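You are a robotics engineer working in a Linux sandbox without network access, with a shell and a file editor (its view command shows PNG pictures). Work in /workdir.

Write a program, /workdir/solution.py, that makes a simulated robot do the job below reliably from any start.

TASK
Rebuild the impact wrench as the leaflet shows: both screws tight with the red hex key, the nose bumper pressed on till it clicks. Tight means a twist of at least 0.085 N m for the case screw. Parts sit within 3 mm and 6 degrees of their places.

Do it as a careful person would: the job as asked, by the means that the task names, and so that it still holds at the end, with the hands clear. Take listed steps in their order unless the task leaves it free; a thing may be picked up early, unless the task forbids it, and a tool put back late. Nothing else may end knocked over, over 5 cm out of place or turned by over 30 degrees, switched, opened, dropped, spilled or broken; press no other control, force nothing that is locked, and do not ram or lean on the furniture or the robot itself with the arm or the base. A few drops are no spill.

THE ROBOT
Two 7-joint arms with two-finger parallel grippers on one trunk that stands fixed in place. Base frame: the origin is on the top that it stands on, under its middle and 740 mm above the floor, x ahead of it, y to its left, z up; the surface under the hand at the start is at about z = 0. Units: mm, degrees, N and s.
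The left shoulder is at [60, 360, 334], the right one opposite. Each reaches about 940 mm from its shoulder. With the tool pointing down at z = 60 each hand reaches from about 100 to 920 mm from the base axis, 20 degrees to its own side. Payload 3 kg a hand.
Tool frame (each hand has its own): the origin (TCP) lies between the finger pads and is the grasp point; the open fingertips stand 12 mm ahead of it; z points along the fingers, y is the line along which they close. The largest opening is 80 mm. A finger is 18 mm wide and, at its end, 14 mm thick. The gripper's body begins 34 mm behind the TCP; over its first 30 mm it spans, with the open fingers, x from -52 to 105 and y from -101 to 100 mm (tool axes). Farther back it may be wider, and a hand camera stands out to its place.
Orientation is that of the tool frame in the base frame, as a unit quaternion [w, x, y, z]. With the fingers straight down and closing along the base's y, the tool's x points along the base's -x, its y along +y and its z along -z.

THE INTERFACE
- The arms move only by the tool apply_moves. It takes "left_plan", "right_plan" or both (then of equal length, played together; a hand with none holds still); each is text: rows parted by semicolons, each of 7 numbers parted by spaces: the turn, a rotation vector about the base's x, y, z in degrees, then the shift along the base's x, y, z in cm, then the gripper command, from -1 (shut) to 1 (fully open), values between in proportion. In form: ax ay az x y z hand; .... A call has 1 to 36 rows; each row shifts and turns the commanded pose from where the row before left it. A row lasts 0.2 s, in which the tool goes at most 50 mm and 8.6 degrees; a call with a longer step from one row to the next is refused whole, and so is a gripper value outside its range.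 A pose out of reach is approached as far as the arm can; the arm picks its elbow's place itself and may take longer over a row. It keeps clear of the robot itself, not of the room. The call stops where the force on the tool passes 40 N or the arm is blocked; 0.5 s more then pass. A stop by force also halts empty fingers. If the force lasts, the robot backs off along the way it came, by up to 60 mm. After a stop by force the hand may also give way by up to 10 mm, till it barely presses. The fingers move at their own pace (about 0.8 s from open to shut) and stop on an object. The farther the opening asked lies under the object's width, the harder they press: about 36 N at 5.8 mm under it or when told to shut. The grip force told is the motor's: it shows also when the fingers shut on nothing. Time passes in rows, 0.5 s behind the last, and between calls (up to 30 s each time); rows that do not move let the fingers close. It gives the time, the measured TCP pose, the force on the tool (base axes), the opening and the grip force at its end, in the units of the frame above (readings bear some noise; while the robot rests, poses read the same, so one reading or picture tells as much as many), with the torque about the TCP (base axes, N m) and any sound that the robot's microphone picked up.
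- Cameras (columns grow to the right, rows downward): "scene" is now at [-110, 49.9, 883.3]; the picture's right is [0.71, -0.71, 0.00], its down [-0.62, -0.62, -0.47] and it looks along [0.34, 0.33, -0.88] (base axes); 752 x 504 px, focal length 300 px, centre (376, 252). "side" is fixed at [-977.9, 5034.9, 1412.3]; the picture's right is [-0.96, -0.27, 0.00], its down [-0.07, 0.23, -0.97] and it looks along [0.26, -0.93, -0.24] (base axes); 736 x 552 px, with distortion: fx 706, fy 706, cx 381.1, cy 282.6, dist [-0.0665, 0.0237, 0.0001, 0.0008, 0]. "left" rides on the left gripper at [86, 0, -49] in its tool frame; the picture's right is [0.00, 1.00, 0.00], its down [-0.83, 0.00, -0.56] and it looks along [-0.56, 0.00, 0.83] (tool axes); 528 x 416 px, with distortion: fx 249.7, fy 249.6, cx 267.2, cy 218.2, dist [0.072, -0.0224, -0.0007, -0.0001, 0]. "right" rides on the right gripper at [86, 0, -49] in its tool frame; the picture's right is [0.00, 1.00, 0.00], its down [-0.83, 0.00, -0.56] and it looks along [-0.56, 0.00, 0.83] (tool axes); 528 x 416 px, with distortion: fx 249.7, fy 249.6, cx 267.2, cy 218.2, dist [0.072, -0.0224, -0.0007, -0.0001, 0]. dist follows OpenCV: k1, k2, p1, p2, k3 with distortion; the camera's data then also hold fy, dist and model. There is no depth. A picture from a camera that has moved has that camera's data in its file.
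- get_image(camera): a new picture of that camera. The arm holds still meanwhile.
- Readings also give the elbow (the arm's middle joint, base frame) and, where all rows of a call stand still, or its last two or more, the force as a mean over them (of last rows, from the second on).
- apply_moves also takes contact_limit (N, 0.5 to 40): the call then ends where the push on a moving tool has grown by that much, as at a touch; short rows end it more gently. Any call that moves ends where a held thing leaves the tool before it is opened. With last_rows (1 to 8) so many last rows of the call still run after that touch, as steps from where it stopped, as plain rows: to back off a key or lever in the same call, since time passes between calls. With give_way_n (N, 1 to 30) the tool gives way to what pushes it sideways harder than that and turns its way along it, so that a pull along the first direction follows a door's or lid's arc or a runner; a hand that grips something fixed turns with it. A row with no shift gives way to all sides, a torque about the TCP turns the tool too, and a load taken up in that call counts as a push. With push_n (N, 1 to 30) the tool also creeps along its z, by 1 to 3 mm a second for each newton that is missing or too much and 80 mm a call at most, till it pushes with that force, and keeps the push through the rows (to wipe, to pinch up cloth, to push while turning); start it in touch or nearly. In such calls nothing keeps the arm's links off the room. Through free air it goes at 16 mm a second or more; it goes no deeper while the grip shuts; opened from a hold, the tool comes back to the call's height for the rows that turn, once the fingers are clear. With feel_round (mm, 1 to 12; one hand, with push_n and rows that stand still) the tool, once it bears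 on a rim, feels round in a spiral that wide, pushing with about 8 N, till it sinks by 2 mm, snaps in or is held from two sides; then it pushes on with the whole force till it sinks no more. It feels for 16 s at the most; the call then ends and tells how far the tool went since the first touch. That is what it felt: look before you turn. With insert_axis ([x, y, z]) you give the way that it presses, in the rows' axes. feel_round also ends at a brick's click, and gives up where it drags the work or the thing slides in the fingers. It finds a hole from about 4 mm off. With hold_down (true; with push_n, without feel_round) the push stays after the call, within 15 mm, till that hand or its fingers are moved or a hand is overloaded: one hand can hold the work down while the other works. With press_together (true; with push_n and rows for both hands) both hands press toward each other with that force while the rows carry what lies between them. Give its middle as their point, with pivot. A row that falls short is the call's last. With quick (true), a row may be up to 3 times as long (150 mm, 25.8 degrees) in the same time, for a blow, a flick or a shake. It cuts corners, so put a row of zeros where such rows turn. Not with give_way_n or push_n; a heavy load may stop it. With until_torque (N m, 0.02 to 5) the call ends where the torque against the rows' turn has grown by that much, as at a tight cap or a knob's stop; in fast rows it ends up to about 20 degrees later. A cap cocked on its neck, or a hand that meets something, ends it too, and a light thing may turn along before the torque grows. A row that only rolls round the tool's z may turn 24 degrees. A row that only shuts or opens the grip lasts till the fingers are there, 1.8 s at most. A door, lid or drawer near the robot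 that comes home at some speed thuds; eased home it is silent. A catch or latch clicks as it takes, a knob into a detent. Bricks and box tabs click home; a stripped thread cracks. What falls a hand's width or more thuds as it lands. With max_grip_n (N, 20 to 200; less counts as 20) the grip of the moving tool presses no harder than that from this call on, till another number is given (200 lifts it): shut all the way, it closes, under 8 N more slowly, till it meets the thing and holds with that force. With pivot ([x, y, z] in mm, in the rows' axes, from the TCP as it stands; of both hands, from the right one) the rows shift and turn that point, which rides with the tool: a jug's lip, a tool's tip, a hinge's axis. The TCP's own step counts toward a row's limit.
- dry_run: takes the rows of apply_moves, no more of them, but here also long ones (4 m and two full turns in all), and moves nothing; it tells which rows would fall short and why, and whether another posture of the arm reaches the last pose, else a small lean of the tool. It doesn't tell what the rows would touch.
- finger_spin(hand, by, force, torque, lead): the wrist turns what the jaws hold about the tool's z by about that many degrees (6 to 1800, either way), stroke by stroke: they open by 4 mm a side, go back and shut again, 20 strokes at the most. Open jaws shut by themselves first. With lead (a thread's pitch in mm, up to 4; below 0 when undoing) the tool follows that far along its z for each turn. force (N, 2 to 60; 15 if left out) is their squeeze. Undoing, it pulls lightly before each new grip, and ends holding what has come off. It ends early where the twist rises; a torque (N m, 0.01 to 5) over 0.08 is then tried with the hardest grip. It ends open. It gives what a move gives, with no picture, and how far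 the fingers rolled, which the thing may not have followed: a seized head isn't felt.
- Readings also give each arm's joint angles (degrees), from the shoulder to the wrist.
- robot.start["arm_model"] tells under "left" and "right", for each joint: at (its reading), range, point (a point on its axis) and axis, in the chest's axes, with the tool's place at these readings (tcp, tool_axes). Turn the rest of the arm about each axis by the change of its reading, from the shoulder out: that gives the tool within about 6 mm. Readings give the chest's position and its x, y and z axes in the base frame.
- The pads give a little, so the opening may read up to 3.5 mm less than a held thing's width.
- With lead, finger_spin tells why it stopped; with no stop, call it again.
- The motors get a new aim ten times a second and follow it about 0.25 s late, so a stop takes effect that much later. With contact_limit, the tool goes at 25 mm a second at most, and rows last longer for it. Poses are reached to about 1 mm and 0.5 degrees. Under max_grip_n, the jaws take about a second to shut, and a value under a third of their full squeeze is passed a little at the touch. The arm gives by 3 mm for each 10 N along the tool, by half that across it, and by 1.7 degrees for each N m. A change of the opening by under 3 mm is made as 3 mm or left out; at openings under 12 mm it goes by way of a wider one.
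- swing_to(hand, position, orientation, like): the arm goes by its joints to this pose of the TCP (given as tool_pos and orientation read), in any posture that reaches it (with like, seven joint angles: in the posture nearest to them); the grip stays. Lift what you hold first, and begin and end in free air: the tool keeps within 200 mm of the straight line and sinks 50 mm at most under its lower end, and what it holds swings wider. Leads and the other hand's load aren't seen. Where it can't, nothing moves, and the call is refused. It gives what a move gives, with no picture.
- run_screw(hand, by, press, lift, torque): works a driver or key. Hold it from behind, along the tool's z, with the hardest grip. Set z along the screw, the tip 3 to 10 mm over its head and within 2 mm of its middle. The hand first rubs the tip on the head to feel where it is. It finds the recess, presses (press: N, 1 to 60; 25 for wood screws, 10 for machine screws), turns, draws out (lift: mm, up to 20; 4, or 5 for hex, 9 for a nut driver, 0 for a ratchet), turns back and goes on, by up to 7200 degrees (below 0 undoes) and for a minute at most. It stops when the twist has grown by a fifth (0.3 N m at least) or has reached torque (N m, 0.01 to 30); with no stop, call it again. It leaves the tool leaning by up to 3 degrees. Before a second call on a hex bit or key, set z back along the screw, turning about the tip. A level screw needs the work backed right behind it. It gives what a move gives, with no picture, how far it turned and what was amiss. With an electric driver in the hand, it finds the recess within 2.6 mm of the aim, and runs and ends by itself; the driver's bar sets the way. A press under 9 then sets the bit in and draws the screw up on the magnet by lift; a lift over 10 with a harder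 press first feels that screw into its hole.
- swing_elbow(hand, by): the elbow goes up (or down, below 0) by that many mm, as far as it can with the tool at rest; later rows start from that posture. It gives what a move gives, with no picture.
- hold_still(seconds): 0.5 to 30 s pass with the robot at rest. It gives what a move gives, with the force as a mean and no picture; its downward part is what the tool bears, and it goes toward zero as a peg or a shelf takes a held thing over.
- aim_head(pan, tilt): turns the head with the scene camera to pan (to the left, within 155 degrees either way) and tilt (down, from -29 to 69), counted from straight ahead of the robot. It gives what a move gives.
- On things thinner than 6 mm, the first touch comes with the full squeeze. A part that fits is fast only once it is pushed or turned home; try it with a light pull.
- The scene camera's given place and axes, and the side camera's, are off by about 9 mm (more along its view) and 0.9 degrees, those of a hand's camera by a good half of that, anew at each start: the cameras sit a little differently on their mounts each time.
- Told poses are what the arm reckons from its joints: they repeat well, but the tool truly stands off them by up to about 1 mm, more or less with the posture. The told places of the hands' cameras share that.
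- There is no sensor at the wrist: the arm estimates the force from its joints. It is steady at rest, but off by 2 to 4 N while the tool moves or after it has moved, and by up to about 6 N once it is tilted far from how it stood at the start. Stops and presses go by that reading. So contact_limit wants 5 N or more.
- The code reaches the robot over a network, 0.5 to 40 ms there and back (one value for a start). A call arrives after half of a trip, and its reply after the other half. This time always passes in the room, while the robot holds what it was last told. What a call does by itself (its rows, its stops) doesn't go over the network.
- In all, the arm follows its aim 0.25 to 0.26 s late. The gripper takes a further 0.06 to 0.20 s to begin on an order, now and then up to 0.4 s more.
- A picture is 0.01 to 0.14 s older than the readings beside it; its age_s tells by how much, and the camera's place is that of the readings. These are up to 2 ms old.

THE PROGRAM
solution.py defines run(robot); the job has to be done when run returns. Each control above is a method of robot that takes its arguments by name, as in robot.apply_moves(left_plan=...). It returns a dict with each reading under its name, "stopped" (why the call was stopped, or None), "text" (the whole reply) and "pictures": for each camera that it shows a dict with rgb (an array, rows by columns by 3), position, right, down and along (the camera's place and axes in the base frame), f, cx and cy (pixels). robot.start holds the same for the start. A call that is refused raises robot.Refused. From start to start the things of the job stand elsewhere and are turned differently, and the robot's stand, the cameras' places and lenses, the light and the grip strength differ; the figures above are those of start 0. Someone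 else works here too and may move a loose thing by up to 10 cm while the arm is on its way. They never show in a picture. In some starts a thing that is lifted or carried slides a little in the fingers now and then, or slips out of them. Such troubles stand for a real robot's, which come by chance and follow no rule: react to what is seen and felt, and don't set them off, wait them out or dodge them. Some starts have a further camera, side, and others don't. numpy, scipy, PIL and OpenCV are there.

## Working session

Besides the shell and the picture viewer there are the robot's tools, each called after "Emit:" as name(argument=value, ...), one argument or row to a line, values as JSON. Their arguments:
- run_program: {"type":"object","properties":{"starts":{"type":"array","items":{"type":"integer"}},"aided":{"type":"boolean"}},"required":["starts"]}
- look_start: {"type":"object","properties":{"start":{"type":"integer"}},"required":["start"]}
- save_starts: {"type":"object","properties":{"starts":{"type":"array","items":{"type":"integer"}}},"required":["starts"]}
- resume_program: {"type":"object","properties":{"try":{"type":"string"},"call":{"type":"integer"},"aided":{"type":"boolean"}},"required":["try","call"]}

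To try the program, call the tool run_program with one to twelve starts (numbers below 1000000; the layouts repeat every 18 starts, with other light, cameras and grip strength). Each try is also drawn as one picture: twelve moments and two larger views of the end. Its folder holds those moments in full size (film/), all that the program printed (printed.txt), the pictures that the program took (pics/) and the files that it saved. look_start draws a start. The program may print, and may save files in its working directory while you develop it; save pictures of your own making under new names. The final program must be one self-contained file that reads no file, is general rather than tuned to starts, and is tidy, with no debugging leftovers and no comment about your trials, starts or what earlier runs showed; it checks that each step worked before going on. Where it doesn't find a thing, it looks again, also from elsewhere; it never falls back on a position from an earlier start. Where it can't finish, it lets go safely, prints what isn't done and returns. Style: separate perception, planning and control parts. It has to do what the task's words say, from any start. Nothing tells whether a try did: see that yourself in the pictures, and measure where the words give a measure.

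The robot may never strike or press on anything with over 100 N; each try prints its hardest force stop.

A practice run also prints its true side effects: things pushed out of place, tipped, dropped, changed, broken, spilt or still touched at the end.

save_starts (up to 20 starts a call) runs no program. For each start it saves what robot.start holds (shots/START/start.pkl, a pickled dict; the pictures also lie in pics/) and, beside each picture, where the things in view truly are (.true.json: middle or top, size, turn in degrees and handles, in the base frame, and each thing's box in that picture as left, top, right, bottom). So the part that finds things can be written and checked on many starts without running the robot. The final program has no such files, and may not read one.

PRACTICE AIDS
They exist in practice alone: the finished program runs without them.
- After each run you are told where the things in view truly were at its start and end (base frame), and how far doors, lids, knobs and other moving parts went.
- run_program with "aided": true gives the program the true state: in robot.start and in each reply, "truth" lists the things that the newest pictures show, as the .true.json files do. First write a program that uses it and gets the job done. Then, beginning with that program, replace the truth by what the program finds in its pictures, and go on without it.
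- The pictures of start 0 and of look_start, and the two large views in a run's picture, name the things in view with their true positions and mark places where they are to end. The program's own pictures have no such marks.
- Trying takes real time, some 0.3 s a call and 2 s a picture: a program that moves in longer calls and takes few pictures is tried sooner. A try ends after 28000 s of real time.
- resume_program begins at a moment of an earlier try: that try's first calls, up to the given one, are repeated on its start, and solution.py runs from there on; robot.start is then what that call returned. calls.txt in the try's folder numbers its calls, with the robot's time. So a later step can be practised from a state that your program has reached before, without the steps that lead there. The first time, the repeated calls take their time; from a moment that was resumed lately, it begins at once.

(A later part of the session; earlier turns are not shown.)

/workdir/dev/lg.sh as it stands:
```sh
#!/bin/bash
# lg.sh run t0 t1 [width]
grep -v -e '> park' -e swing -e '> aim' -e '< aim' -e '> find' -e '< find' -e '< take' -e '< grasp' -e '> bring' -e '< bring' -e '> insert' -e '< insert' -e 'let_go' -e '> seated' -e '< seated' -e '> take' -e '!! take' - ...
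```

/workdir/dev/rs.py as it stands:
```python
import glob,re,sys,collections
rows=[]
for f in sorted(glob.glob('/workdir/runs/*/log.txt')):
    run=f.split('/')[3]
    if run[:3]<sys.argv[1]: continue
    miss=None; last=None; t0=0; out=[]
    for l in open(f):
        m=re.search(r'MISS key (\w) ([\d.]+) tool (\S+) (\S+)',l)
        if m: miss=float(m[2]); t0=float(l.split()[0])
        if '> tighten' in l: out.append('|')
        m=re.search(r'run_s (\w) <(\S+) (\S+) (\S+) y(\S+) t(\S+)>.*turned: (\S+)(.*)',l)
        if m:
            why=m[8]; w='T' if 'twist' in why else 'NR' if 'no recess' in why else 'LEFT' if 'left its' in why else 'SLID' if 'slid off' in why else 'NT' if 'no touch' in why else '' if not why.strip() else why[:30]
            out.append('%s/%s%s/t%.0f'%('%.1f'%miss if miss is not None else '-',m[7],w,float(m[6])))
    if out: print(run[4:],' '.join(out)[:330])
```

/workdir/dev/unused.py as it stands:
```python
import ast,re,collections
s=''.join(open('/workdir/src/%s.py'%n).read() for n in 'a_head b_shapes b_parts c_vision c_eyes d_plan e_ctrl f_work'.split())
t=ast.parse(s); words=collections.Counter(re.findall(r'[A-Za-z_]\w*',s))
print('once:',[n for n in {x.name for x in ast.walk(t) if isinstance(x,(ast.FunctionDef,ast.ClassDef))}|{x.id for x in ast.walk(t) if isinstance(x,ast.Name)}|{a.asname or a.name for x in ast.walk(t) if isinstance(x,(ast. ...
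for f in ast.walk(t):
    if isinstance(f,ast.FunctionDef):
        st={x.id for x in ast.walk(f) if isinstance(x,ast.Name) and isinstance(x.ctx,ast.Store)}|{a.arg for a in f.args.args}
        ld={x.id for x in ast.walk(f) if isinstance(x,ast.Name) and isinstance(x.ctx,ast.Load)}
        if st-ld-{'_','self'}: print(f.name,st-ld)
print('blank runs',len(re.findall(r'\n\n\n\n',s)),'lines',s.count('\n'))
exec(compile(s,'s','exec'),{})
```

Emit:
run_program(
  starts=[110,112,114,115,118,119,120,121],
)

```text
start 110: the program ran to its end; ended at 1865 s after 876 calls; force stops 0; side effects: none; picture: runs/049_start110/film.png
truly, at the start (base frame, mm): planet gear middle [488.0, 207.0, 5.0], turned 170.0 degrees; planet gear middle [204.0, -68.0, 5.0], turned -76.0 degrees; planet gear middle [524.0, 251.0, 5.0], turned -5.0 degrees; ring gear spindle middle [336.0, 144.0, 34.0], turned -145.0 degrees; spring seat middle [157.0, 127.0, 6.0], turned 157.0 degrees; hammer spring middle [102.0, 217.0, 11.0], turned -16.0 degrees; striking hammer middle [296.0, 279.0, 13.0], turned 177.0 degrees; square drive anvil middle [506.0, 84.0, 25.0], turned 147.0 degrees; thrust washer middle [290.0, -125.0, 14.0], turned -90.0 degrees; hammer case middle [379.0, -139.0, 46.0], turned -172.0 degrees; case screw middle [225.0, -185.0, 40.0], turned -90.0 degrees; case screw middle [225.0, -235.0, 40.0], turned -90.0 degrees; nose bumper middle [349.0, -284.0, 6.0], turned -13.0 degrees; leaflet middle [648.0, -86.0, 133.0], turned -91.0 degrees; red hex key middle [225.0, -310.0, 62.0], turned 0.0 degrees
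truly, at the end (base frame, mm): planet gear middle [278.0, 12.0, 75.0], turned 50.0 degrees; planet gear middle [298.0, 0.0, 75.0], turned -73.0 degrees; planet gear middle [278.0, -12.0, 75.0], turned -80.0 degrees; ring gear spindle middle [285.0, 0.0, 104.0], turned 80.0 degrees; spring seat middle [285.0, 0.0, 92.0], turned 52.0 degrees; hammer spring middle [284.0, 0.0, 100.0], turned -136.0 degrees; striking hammer middle [284.0, 0.0, 125.0], turned 89.0 degrees; square drive anvil middle [285.0, 0.0, 155.0], turned -90.0 degrees; thrust washer middle [285.0, 0.0, 140.0], turned -155.0 degrees; hammer case middle [285.0, 0.0, 116.0], turned -90.0 degrees; case screw middle [285.0, 41.0, 100.0], turned -136.0 degrees; case screw middle [285.0, -41.0, 100.0], turned 70.0 degrees; nose bumper middle [285.0, 0.0, 154.0], turned -103.0 degrees; red hex key middle [227.0, -310.0, 62.0], turned -1.0 degrees; leaflet middle [648.0, -86.0, 133.0], turned -91.0 degrees
t85 #46 Gone the planet gear does not stay where it is meant to be
t273 #199 Gone the hammer spring does not stay where it is meant to be
t421 #314 Gone the hammer case does not stay where it is meant to be

start 112: the program ran to its end; ended at 1380 s after 783 calls; force stops 0; side effects: none; picture: runs/049_start112/film.png
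truly, at the start (base frame, mm): planet gear middle [342.0, -67.0, 5.0], turned -78.0 degrees; planet gear middle [267.0, 423.0, 5.0], turned 43.0 degrees; planet gear middle [375.0, 253.0, 5.0], turned -38.0 degrees; ring gear spindle middle [180.0, 171.0, 34.0], turned 32.0 degrees; spring seat middle [395.0, 355.0, 6.0], turned 111.0 degrees; hammer spring middle [207.0, 336.0, 11.0], turned 138.0 degrees; striking hammer middle [295.0, 260.0, 13.0], turned -59.0 degrees; square drive anvil middle [457.0, 284.0, 25.0], turned 90.0 degrees; thrust washer middle [290.0, -25.0, 14.0], turned -90.0 degrees; hammer case middle [404.0, -173.0, 46.0], turned -146.0 degrees; case screw middle [225.0, -85.0, 40.0], turned -90.0 degrees; nose bumper middle [416.0, -25.0, 6.0], turned -149.0 degrees; leaflet middle [609.0, 131.0, 133.0], turned -89.0 degrees; red hex key middle [225.0, -210.0, 62.0], turned 0.0 degrees
truly, at the end (base frame, mm): planet gear middle [298.0, 100.0, 75.0], turned -48.0 degrees; ring gear spindle middle [285.0, 99.0, 104.0], turned -73.0 degrees; spring seat middle [285.0, 100.0, 92.0], turned -129.0 degrees; hammer spring middle [284.0, 99.0, 100.0], turned 137.0 degrees; striking hammer middle [285.0, 99.0, 125.0], turned -90.0 degrees; square drive anvil middle [285.0, 100.0, 155.0], turned 91.0 degrees; thrust washer middle [285.0, 100.0, 140.0], turned -60.0 degrees; hammer case middle [285.0, 100.0, 116.0], turned -89.0 degrees; case screw middle [285.0, 141.0, 100.0], turned 122.0 degrees; case screw middle [285.0, 59.0, 100.0], turned 125.0 degrees; nose bumper middle [285.0, 100.0, 154.0], turned -164.0 degrees; red hex key middle [224.0, -209.0, 62.0], turned 1.0 degrees; leaflet middle [617.0, 131.0, 133.0], turned -91.0 degrees
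t815 #511 Trouble the red hex key does not go in
t829 #519 Gone the red hex key does not stay where it is meant to be

start 114: the program ran to its end; ended at 1688 s after 959 calls; force stops 0; side effects: none; picture: runs/049_start114/film.png
truly, at the start (base frame, mm): planet gear middle [169.0, -58.0, 5.0], turned -123.0 degrees; planet gear middle [261.0, 234.0, 5.0], turned -21.0 degrees; planet gear middle [367.0, -90.0, 5.0], turned -95.0 degrees; ring gear spindle middle [112.0, -11.0, 34.0], turned -176.0 degrees; spring seat middle [277.0, 176.0, 6.0], turned -145.0 degrees; hammer spring middle [137.0, 122.0, 11.0], turned -83.0 degrees; striking hammer middle [433.0, 150.0, 13.0], turned -147.0 degrees; square drive anvil middle [239.0, 376.0, 25.0], turned -111.0 degrees; thrust washer middle [290.0, -125.0, 14.0], turned -90.0 degrees; hammer case middle [79.0, -158.0, 46.0], turned -163.0 degrees; case screw middle [225.0, -185.0, 40.0], turned -90.0 degrees; case screw middle [225.0, -235.0, 40.0], turned -90.0 degrees; nose bumper middle [391.0, -225.0, 6.0], turned 94.0 degrees; leaflet middle [624.0, -55.0, 133.0], turned -87.0 degrees; red hex key middle [225.0, -310.0, 62.0], turned 0.0 degrees
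truly, at the end (base frame, mm): ring gear spindle middle [285.0, 1.0, 104.0], turned 174.0 degrees; spring seat middle [285.0, 1.0, 92.0], turned -40.0 degrees; hammer spring middle [286.0, 0.0, 100.0], turned -173.0 degrees; striking hammer middle [285.0, 1.0, 125.0], turned 91.0 degrees; square drive anvil middle [285.0, 1.0, 155.0], turned 91.0 degrees; thrust washer middle [285.0, 1.0, 140.0], turned -150.0 degrees; hammer case middle [113.0, -215.0, 31.0], turned 180.0 degrees; case screw middle [225.0, -185.0, 40.0], turned -90.0 degrees; case screw middle [225.0, -235.0, 40.0], turned -90.0 degrees; nose bumper middle [391.0, -225.0, 6.0], turned 94.0 degrees
t439 #303 Gone the hammer case does not stay where it is meant to be
t445 #307 Trouble there is no room for the hand round the fallen hammer case
t587 #385 Trouble the hammer case is not to be seen
t663 #423 Trouble there is no room for the hand round the fallen hammer case
t730 #458 Trouble there is no room for the hand round the hammer case
t809 #498 Trouble there is no room for the hand round the fallen hammer case
t897 #544 Trouble there is no room for the hand round the fallen hammer case
t1071 #637 Trouble there is no room for the hand round the fallen hammer case
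t1222 #717 Trouble the hammer case is not to be seen
t1374 #797 Trouble the hammer case is not to be seen
t1523 #876 Trouble the hammer case is not to be seen
t1676 #956 Trouble there is no room for the hand round the fallen hammer case
t1676 #956 Trouble there is no room for the hand round the fallen hammer case
Stopped because there is no room for the hand round the fallen hammer case. Not done: fit a hammer case; fit a case screw; fit a case screw; tighten a case screw; tighten a case screw; put the key back; press the nose bumper on; check the anvil.

start 115: the program ran to its end; ended at 1435 s after 825 calls; force stops 1, the hardest at 46 N; side effects: none; picture: runs/049_start115/film.png
truly, at the start (base frame, mm): planet gear middle [333.0, 85.0, 5.0], turned -131.0 degrees; planet gear middle [296.0, 196.0, 5.0], turned -128.0 degrees; planet gear middle [212.0, 237.0, 5.0], turned -139.0 degrees; ring gear spindle middle [165.0, -89.0, 34.0], turned -102.0 degrees; spring seat middle [120.0, 70.0, 6.0], turned -105.0 degrees; hammer spring middle [533.0, 204.0, 11.0], turned 138.0 degrees; striking hammer middle [89.0, 198.0, 13.0], turned 148.0 degrees; square drive anvil middle [413.0, 236.0, 25.0], turned -128.0 degrees; thrust washer middle [290.0, -125.0, 14.0], turned -90.0 degrees; hammer case middle [428.0, -130.0, 46.0], turned -117.0 degrees; case screw middle [225.0, -235.0, 40.0], turned -90.0 degrees; nose bumper middle [340.0, -304.0, 6.0], turned -8.0 degrees; red hex key middle [225.0, -310.0, 62.0], turned 0.0 degrees; leaflet middle [644.0, -57.0, 133.0], turned -88.0 degrees
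truly, at the end (base frame, mm): ring gear spindle middle [284.0, 1.0, 104.0], turned -41.0 degrees; hammer spring middle [284.0, 0.0, 100.0], turned -146.0 degrees; striking hammer middle [285.0, 1.0, 125.0], turned 90.0 degrees; square drive anvil middle [284.0, 1.0, 155.0], turned 91.0 degrees; hammer case middle [284.0, 1.0, 116.0], turned -90.0 degrees; nose bumper middle [340.0, -304.0, 6.0], turned -8.0 degrees; red hex key middle [387.0, 211.0, 8.0], turned -89.0 degrees
t884 #482 Gone the red hex key does not stay where it is meant to be
t1034 #547 Trouble the fallen red hex key could not be passed on
t1034 #547 Trouble could not bring the fallen red hex key to its place
t1049 #556 Gone the fallen red hex key does not stay where it is meant to be
t1082 #577 Trouble the fallen red hex key could not be passed on
t1128 #610 Trouble the fallen red hex key could not be passed on
t1175 #643 Trouble the fallen red hex key could not be passed on
t1221 #676 Trouble the fallen red hex key could not be passed on
t1268 #709 Trouble the fallen red hex key could not be passed on
t1268 #709 Trouble could not bring the fallen red hex key to its place
t1285 #718 Gone the fallen red hex key does not stay where it is meant to be
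t1320 #739 Trouble the fallen red hex key could not be passed on
t1366 #772 Trouble the fallen red hex key could not be passed on
t1413 #806 Trouble the fallen red hex key could not be passed on
t1413 #806 Trouble the fallen red hex key could not be passed on
Stopped because the fallen red hex key could not be passed on. Not done: tighten a case screw; tighten a case screw; put the key back; press the nose bumper on; check the anvil.

start 118: the program ran to its end; ended at 4067 s after 1649 calls; force stops 1, the hardest at 40 N; side effects: none; picture: runs/049_start118/film.png
truly, at the start (base frame, mm): planet gear middle [143.0, 2.0, 5.0], turned -152.0 degrees; planet gear middle [345.0, -228.0, 5.0], turned 105.0 degrees; planet gear middle [192.0, -134.0, 5.0], turned -89.0 degrees; ring gear spindle middle [113.0, 147.0, 34.0], turned 54.0 degrees; spring seat middle [214.0, -33.0, 6.0], turned -40.0 degrees; hammer spring middle [306.0, 66.0, 11.0], turned -152.0 degrees; striking hammer middle [435.0, -234.0, 13.0], turned -138.0 degrees; square drive anvil middle [302.0, 139.0, 25.0], turned 22.0 degrees; thrust washer middle [290.0, -225.0, 14.0], turned -90.0 degrees; hammer case middle [401.0, 25.0, 46.0], turned -169.0 degrees; nose bumper middle [444.0, -373.0, 6.0], turned 79.0 degrees; leaflet middle [648.0, -82.0, 133.0], turned -81.0 degrees; red hex key middle [225.0, -410.0, 62.0], turned 0.0 degrees
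truly, at the end (base frame, mm): hammer case middle [285.0, -100.0, 116.0], turned 91.0 degrees; case screw middle [285.0, -141.0, 100.0], turned 114.0 degrees; nose bumper middle [444.0, -373.0, 6.0], turned 79.0 degrees; red hex key middle [259.0, 92.0, 58.0], turned 0.0 degrees
t544 #406 Gone the red hex key does not stay where it is meant to be
t1499 #754 Trouble the red hex key does not go in
t1513 #762 Gone the red hex key does not stay where it is meant to be
t1889 #905 Trouble the red hex key is not to be seen
t2085 #973 Trouble the red hex key is not to be seen
t2275 #1041 Trouble the red hex key is not to be seen
t2477 #1109 Trouble the red hex key is not to be seen
t2673 #1177 Trouble the red hex key is not to be seen
t2872 #1245 Trouble the red hex key is not to be seen
t3066 #1313 Trouble the red hex key is not to be seen
t3243 #1364 Gone the fallen red hex key does not stay where it is meant to be
t3639 #1510 Trouble the red hex key is not to be seen
t3838 #1578 Trouble the red hex key is not to be seen
t4035 #1646 Trouble the red hex key is not to be seen
t4035 #1646 Trouble the red hex key is not to be seen
Stopped because the red hex key is not to be seen. Not done: put the key back; press the nose bumper on; check the anvil.

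start 119: the program ran to its end; ended at 4094 s after 1640 calls; force stops 0; side effects: none; picture: runs/049_start119/film.png
truly, at the start (base frame, mm): planet gear middle [179.0, 88.0, 5.0], turned -167.0 degrees; planet gear middle [374.0, 429.0, 5.0], turned 151.0 degrees; planet gear middle [419.0, 537.0, 5.0], turned -86.0 degrees; ring gear spindle middle [234.0, 499.0, 34.0], turned 161.0 degrees; spring seat middle [541.0, 425.0, 6.0], turned -71.0 degrees; hammer spring middle [442.0, 413.0, 11.0], turned -170.0 degrees; striking hammer middle [236.0, 314.0, 13.0], turned 144.0 degrees; square drive anvil middle [317.0, 337.0, 25.0], turned 120.0 degrees; thrust washer middle [290.0, 75.0, 14.0], turned -90.0 degrees; hammer case middle [373.0, -26.0, 46.0], turned -123.0 degrees; case screw middle [225.0, 15.0, 40.0], turned -90.0 degrees; case screw middle [225.0, -35.0, 40.0], turned -90.0 degrees; nose bumper middle [137.0, -58.0, 6.0], turned -41.0 degrees; leaflet middle [599.0, 152.0, 133.0], turned -88.0 degrees; red hex key middle [225.0, -110.0, 62.0], turned 0.0 degrees
truly, at the end (base frame, mm): planet gear middle [299.0, 200.0, 75.0], turned -151.0 degrees; planet gear middle [278.0, 212.0, 75.0], turned -100.0 degrees; planet gear middle [279.0, 188.0, 75.0], turned -128.0 degrees; ring gear spindle middle [285.0, 200.0, 104.0], turned 71.0 degrees; hammer spring middle [286.0, 200.0, 100.0], turned -157.0 degrees; striking hammer middle [285.0, 200.0, 125.0], turned 90.0 degrees; square drive anvil middle [285.0, 200.0, 155.0], turned -91.0 degrees; thrust washer middle [285.0, 199.0, 140.0], turned 149.0 degrees; hammer case middle [285.0, 199.0, 116.0], turned -90.0 degrees; case screw middle [285.0, 241.0,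 104.0], turned -11.0 degrees; case screw middle [285.0, 159.0, 105.0], turned 67.0 degrees; nose bumper middle [137.0, -58.0, 6.0], turned -41.0 degrees; red hex key middle [374.0, -93.0, 23.0], turned 1.0 degrees; leaflet middle [599.0, 152.0, 133.0], turned -88.0 degrees
t169 #93 Trouble the left arm has no free way
t169 #93 Trouble the left arm has no free way
t169 #93 Trouble the left arm has no free way
t169 #93 Trouble the left arm has no free way
t169 #93 Trouble could not bring the planet gear to its place
t256 #150 Gone the planet gear does not stay where it is meant to be
t403 #265 Trouble could not bring the hammer spring to its place
t432 #291 Gone the hammer spring does not stay where it is meant to be
t2808 #1122 Trouble a screw does not come tight
t2904 #1192 Trouble the red hex key does not go in
t2918 #1200 Gone the red hex key does not stay where it is meant to be
t2941 #1210 Gone the fallen red hex key does not stay where it is meant to be
t2958 #1220 Gone the fallen red hex key does not stay where it is meant to be
t2972 #1228 Gone the fallen red hex key does not stay where it is meant to be
t2986 #1236 Gone the fallen red hex key does not stay where it is meant to be
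t3000 #1242 Gone the fallen red hex key does not stay where it is meant to be
t3021 #1252 Gone the fallen red hex key does not stay where it is meant to be
t3457 #1412 Trouble the red hex key is not to be seen
t3668 #1487 Trouble the red hex key is not to be seen
t3878 #1562 Trouble the red hex key is not to be seen
t4090 #1638 Trouble the red hex key is not to be seen
t4090 #1638 Trouble the red hex key is not to be seen
Stopped because the red hex key is not to be seen. Not done: tighten a case screw; tighten a case screw; put the key back; press the nose bumper on; check the anvil.

start 120: the program ran to its end; ended at 1558 s after 934 calls; force stops 3, the hardest at 67 N; side effects: none; picture: runs/049_start120/film.png
truly, at the start (base frame, mm): planet gear middle [371.0, -75.0, 5.0], turned 157.0 degrees; planet gear middle [350.0, -134.0, 5.0], turned 44.0 degrees; planet gear middle [375.0, 148.0, 5.0], turned 106.0 degrees; ring gear spindle middle [198.0, -78.0, 34.0], turned 4.0 degrees; spring seat middle [293.0, 128.0, 6.0], turned -9.0 degrees; hammer spring middle [219.0, 326.0, 11.0], turned 53.0 degrees; striking hammer middle [380.0, 234.0, 13.0], turned -13.0 degrees; square drive anvil middle [214.0, 97.0, 25.0], turned -147.0 degrees; thrust washer middle [290.0, -125.0, 14.0], turned -90.0 degrees; hammer case middle [468.0, -111.0, 46.0], turned -143.0 degrees; case screw middle [225.0, -185.0, 40.0], turned -90.0 degrees; nose bumper middle [96.0, 60.0, 6.0], turned 1.0 degrees; leaflet middle [657.0, -7.0, 133.0], turned -95.0 degrees; red hex key middle [225.0, -310.0, 62.0], turned 0.0 degrees
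truly, at the end (base frame, mm): planet gear middle [298.0, 0.0, 75.0], turned -105.0 degrees; planet gear middle [278.0, 11.0, 75.0], turned 40.0 degrees; planet gear middle [279.0, -12.0, 75.0], turned -149.0 degrees; ring gear spindle middle [285.0, 1.0, 104.0], turned 112.0 degrees; hammer spring middle [285.0, 1.0, 100.0], turned -81.0 degrees; striking hammer middle [285.0, 1.0, 125.0], turned 92.0 degrees; square drive anvil middle [285.0, 1.0, 155.0], turned -90.0 degrees; thrust washer middle [286.0, 1.0, 140.0], turned -146.0 degrees; hammer case middle [285.0, 0.0, 116.0], turned 90.0 degrees; case screw middle [285.0, -41.0, 100.0], turned 100.0 degrees; case screw middle [285.0, 41.0, 100.0], turned -78.0 degrees; nose bumper middle [285.0, 0.0, 154.0], turned -28.0 degrees; red hex key middle [225.0, -310.0, 62.0], turned 0.0 degrees; leaflet middle [657.0, -7.0, 133.0], turned -95.0 degrees
t624 #469 Trouble the case screw does not go in
t741 #563 Trouble the case screw does not go in

start 121: the program ran to its end; ended at 2474 s after 1143 calls; force stops 0; side effects: wrench key is still touched; picture: runs/049_start121/film.png
truly, at the start (base frame, mm): planet gear middle [233.0, 81.0, 5.0], turned -104.0 degrees; planet gear middle [180.0, -75.0, 5.0], turned 46.0 degrees; planet gear middle [307.0, 69.0, 5.0], turned -124.0 degrees; ring gear spindle middle [172.0, -183.0, 34.0], turned 107.0 degrees; spring seat middle [90.0, 175.0, 6.0], turned -9.0 degrees; hammer spring middle [360.0, 279.0, 11.0], turned -112.0 degrees; striking hammer middle [338.0, 142.0, 13.0], turned -111.0 degrees; square drive anvil middle [247.0, 140.0, 25.0], turned 41.0 degrees; thrust washer middle [290.0, -225.0, 14.0], turned -90.0 degrees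; hammer case middle [435.0, -348.0, 46.0], turned -98.0 degrees; case screw middle [225.0, -285.0, 40.0], turned -90.0 degrees; case screw middle [225.0, -335.0, 40.0], turned -90.0 degrees; nose bumper middle [322.0, -384.0, 6.0], turned -34.0 degrees; leaflet middle [620.0, -132.0, 133.0], turned -93.0 degrees; red hex key middle [225.0, -410.0, 62.0], turned 0.0 degrees
truly, at the end (base frame, mm): planet gear middle [298.0, -100.0, 75.0], turned 17.0 degrees; planet gear middle [279.0, -88.0, 75.0], turned -94.0 degrees; ring gear spindle middle [285.0, -100.0, 104.0], turned 63.0 degrees; spring seat middle [285.0, -101.0, 92.0], turned -99.0 degrees; striking hammer middle [285.0, -100.0, 125.0], turned -90.0 degrees; square drive anvil middle [285.0, -100.0, 155.0], turned 91.0 degrees; thrust washer middle [285.0, -100.0, 140.0], turned -179.0 degrees; hammer case middle [285.0, -101.0, 116.0], turned -90.0 degrees; case screw middle [285.0, -59.0, 100.0], turned -83.0 degrees; case screw middle [285.0, -141.0, 100.0], turned 103.0 degrees; nose bumper middle [322.0, -384.0, 6.0], turned -34.0 degrees; red hex key middle [-39.0, -241.0, 1050.0], turned -10.0 degrees
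t299 #233 Gone the square drive anvil does not stay where it is meant to be
t2300 #1016 Gone the red hex key does not stay where it is meant to be
t2432 #1116 Trouble the red hex key does not go in
t2435 #1117 Trouble the left arm has no free way
t2435 #1117 Trouble could not bring the red hex key to its place
t2435 #1117 Trouble the left arm has no free way
t2435 #1117 Trouble the left arm has no free way
t2435 #1117 Trouble could not bring the red hex key to its place
t2435 #1117 Trouble the left arm has no free way
t2435 #1117 Trouble the left arm has no free way
t2435 #1117 Trouble could not bring the red hex key to its place
t2435 #1117 Trouble the left arm has no free way
t2435 #1117 Trouble the left arm has no free way
t2435 #1117 Trouble could not bring the red hex key to its place
t2435 #1117 Trouble the left arm has no free way
t2435 #1117 Trouble the left arm has no free way
t2435 #1117 Trouble could not bring the red hex key to its place
t2435 #1117 Trouble the left arm has no free way
t2435 #1117 Trouble the left arm has no free way
t2435 #1117 Trouble could not bring the red hex key to its place
t2435 #1117 Trouble the left arm has no free way
t2435 #1117 Trouble the left arm has no free way
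t2435 #1117 Trouble could not bring the red hex key to its place
t2435 #1117 Trouble the left arm has no free way
t2471 #1124 Trouble could not bring the red hex key to its place
t2471 #1129 Trouble could not bring the red hex key to its place
t2471 #1134 Trouble could not bring the red hex key to its place
t2471 #1136 Trouble swing_to was refused: it found no way there; nothing moved
Stopped because swing_to was refused: it found no way there; nothing moved. Not done: put the key back; press the nose bumper on; check the anvil.
t2471 #1139 Trouble could not bring the red hex key to its place
While leaving: swing_to was refused: it found no way there; nothing moved
```

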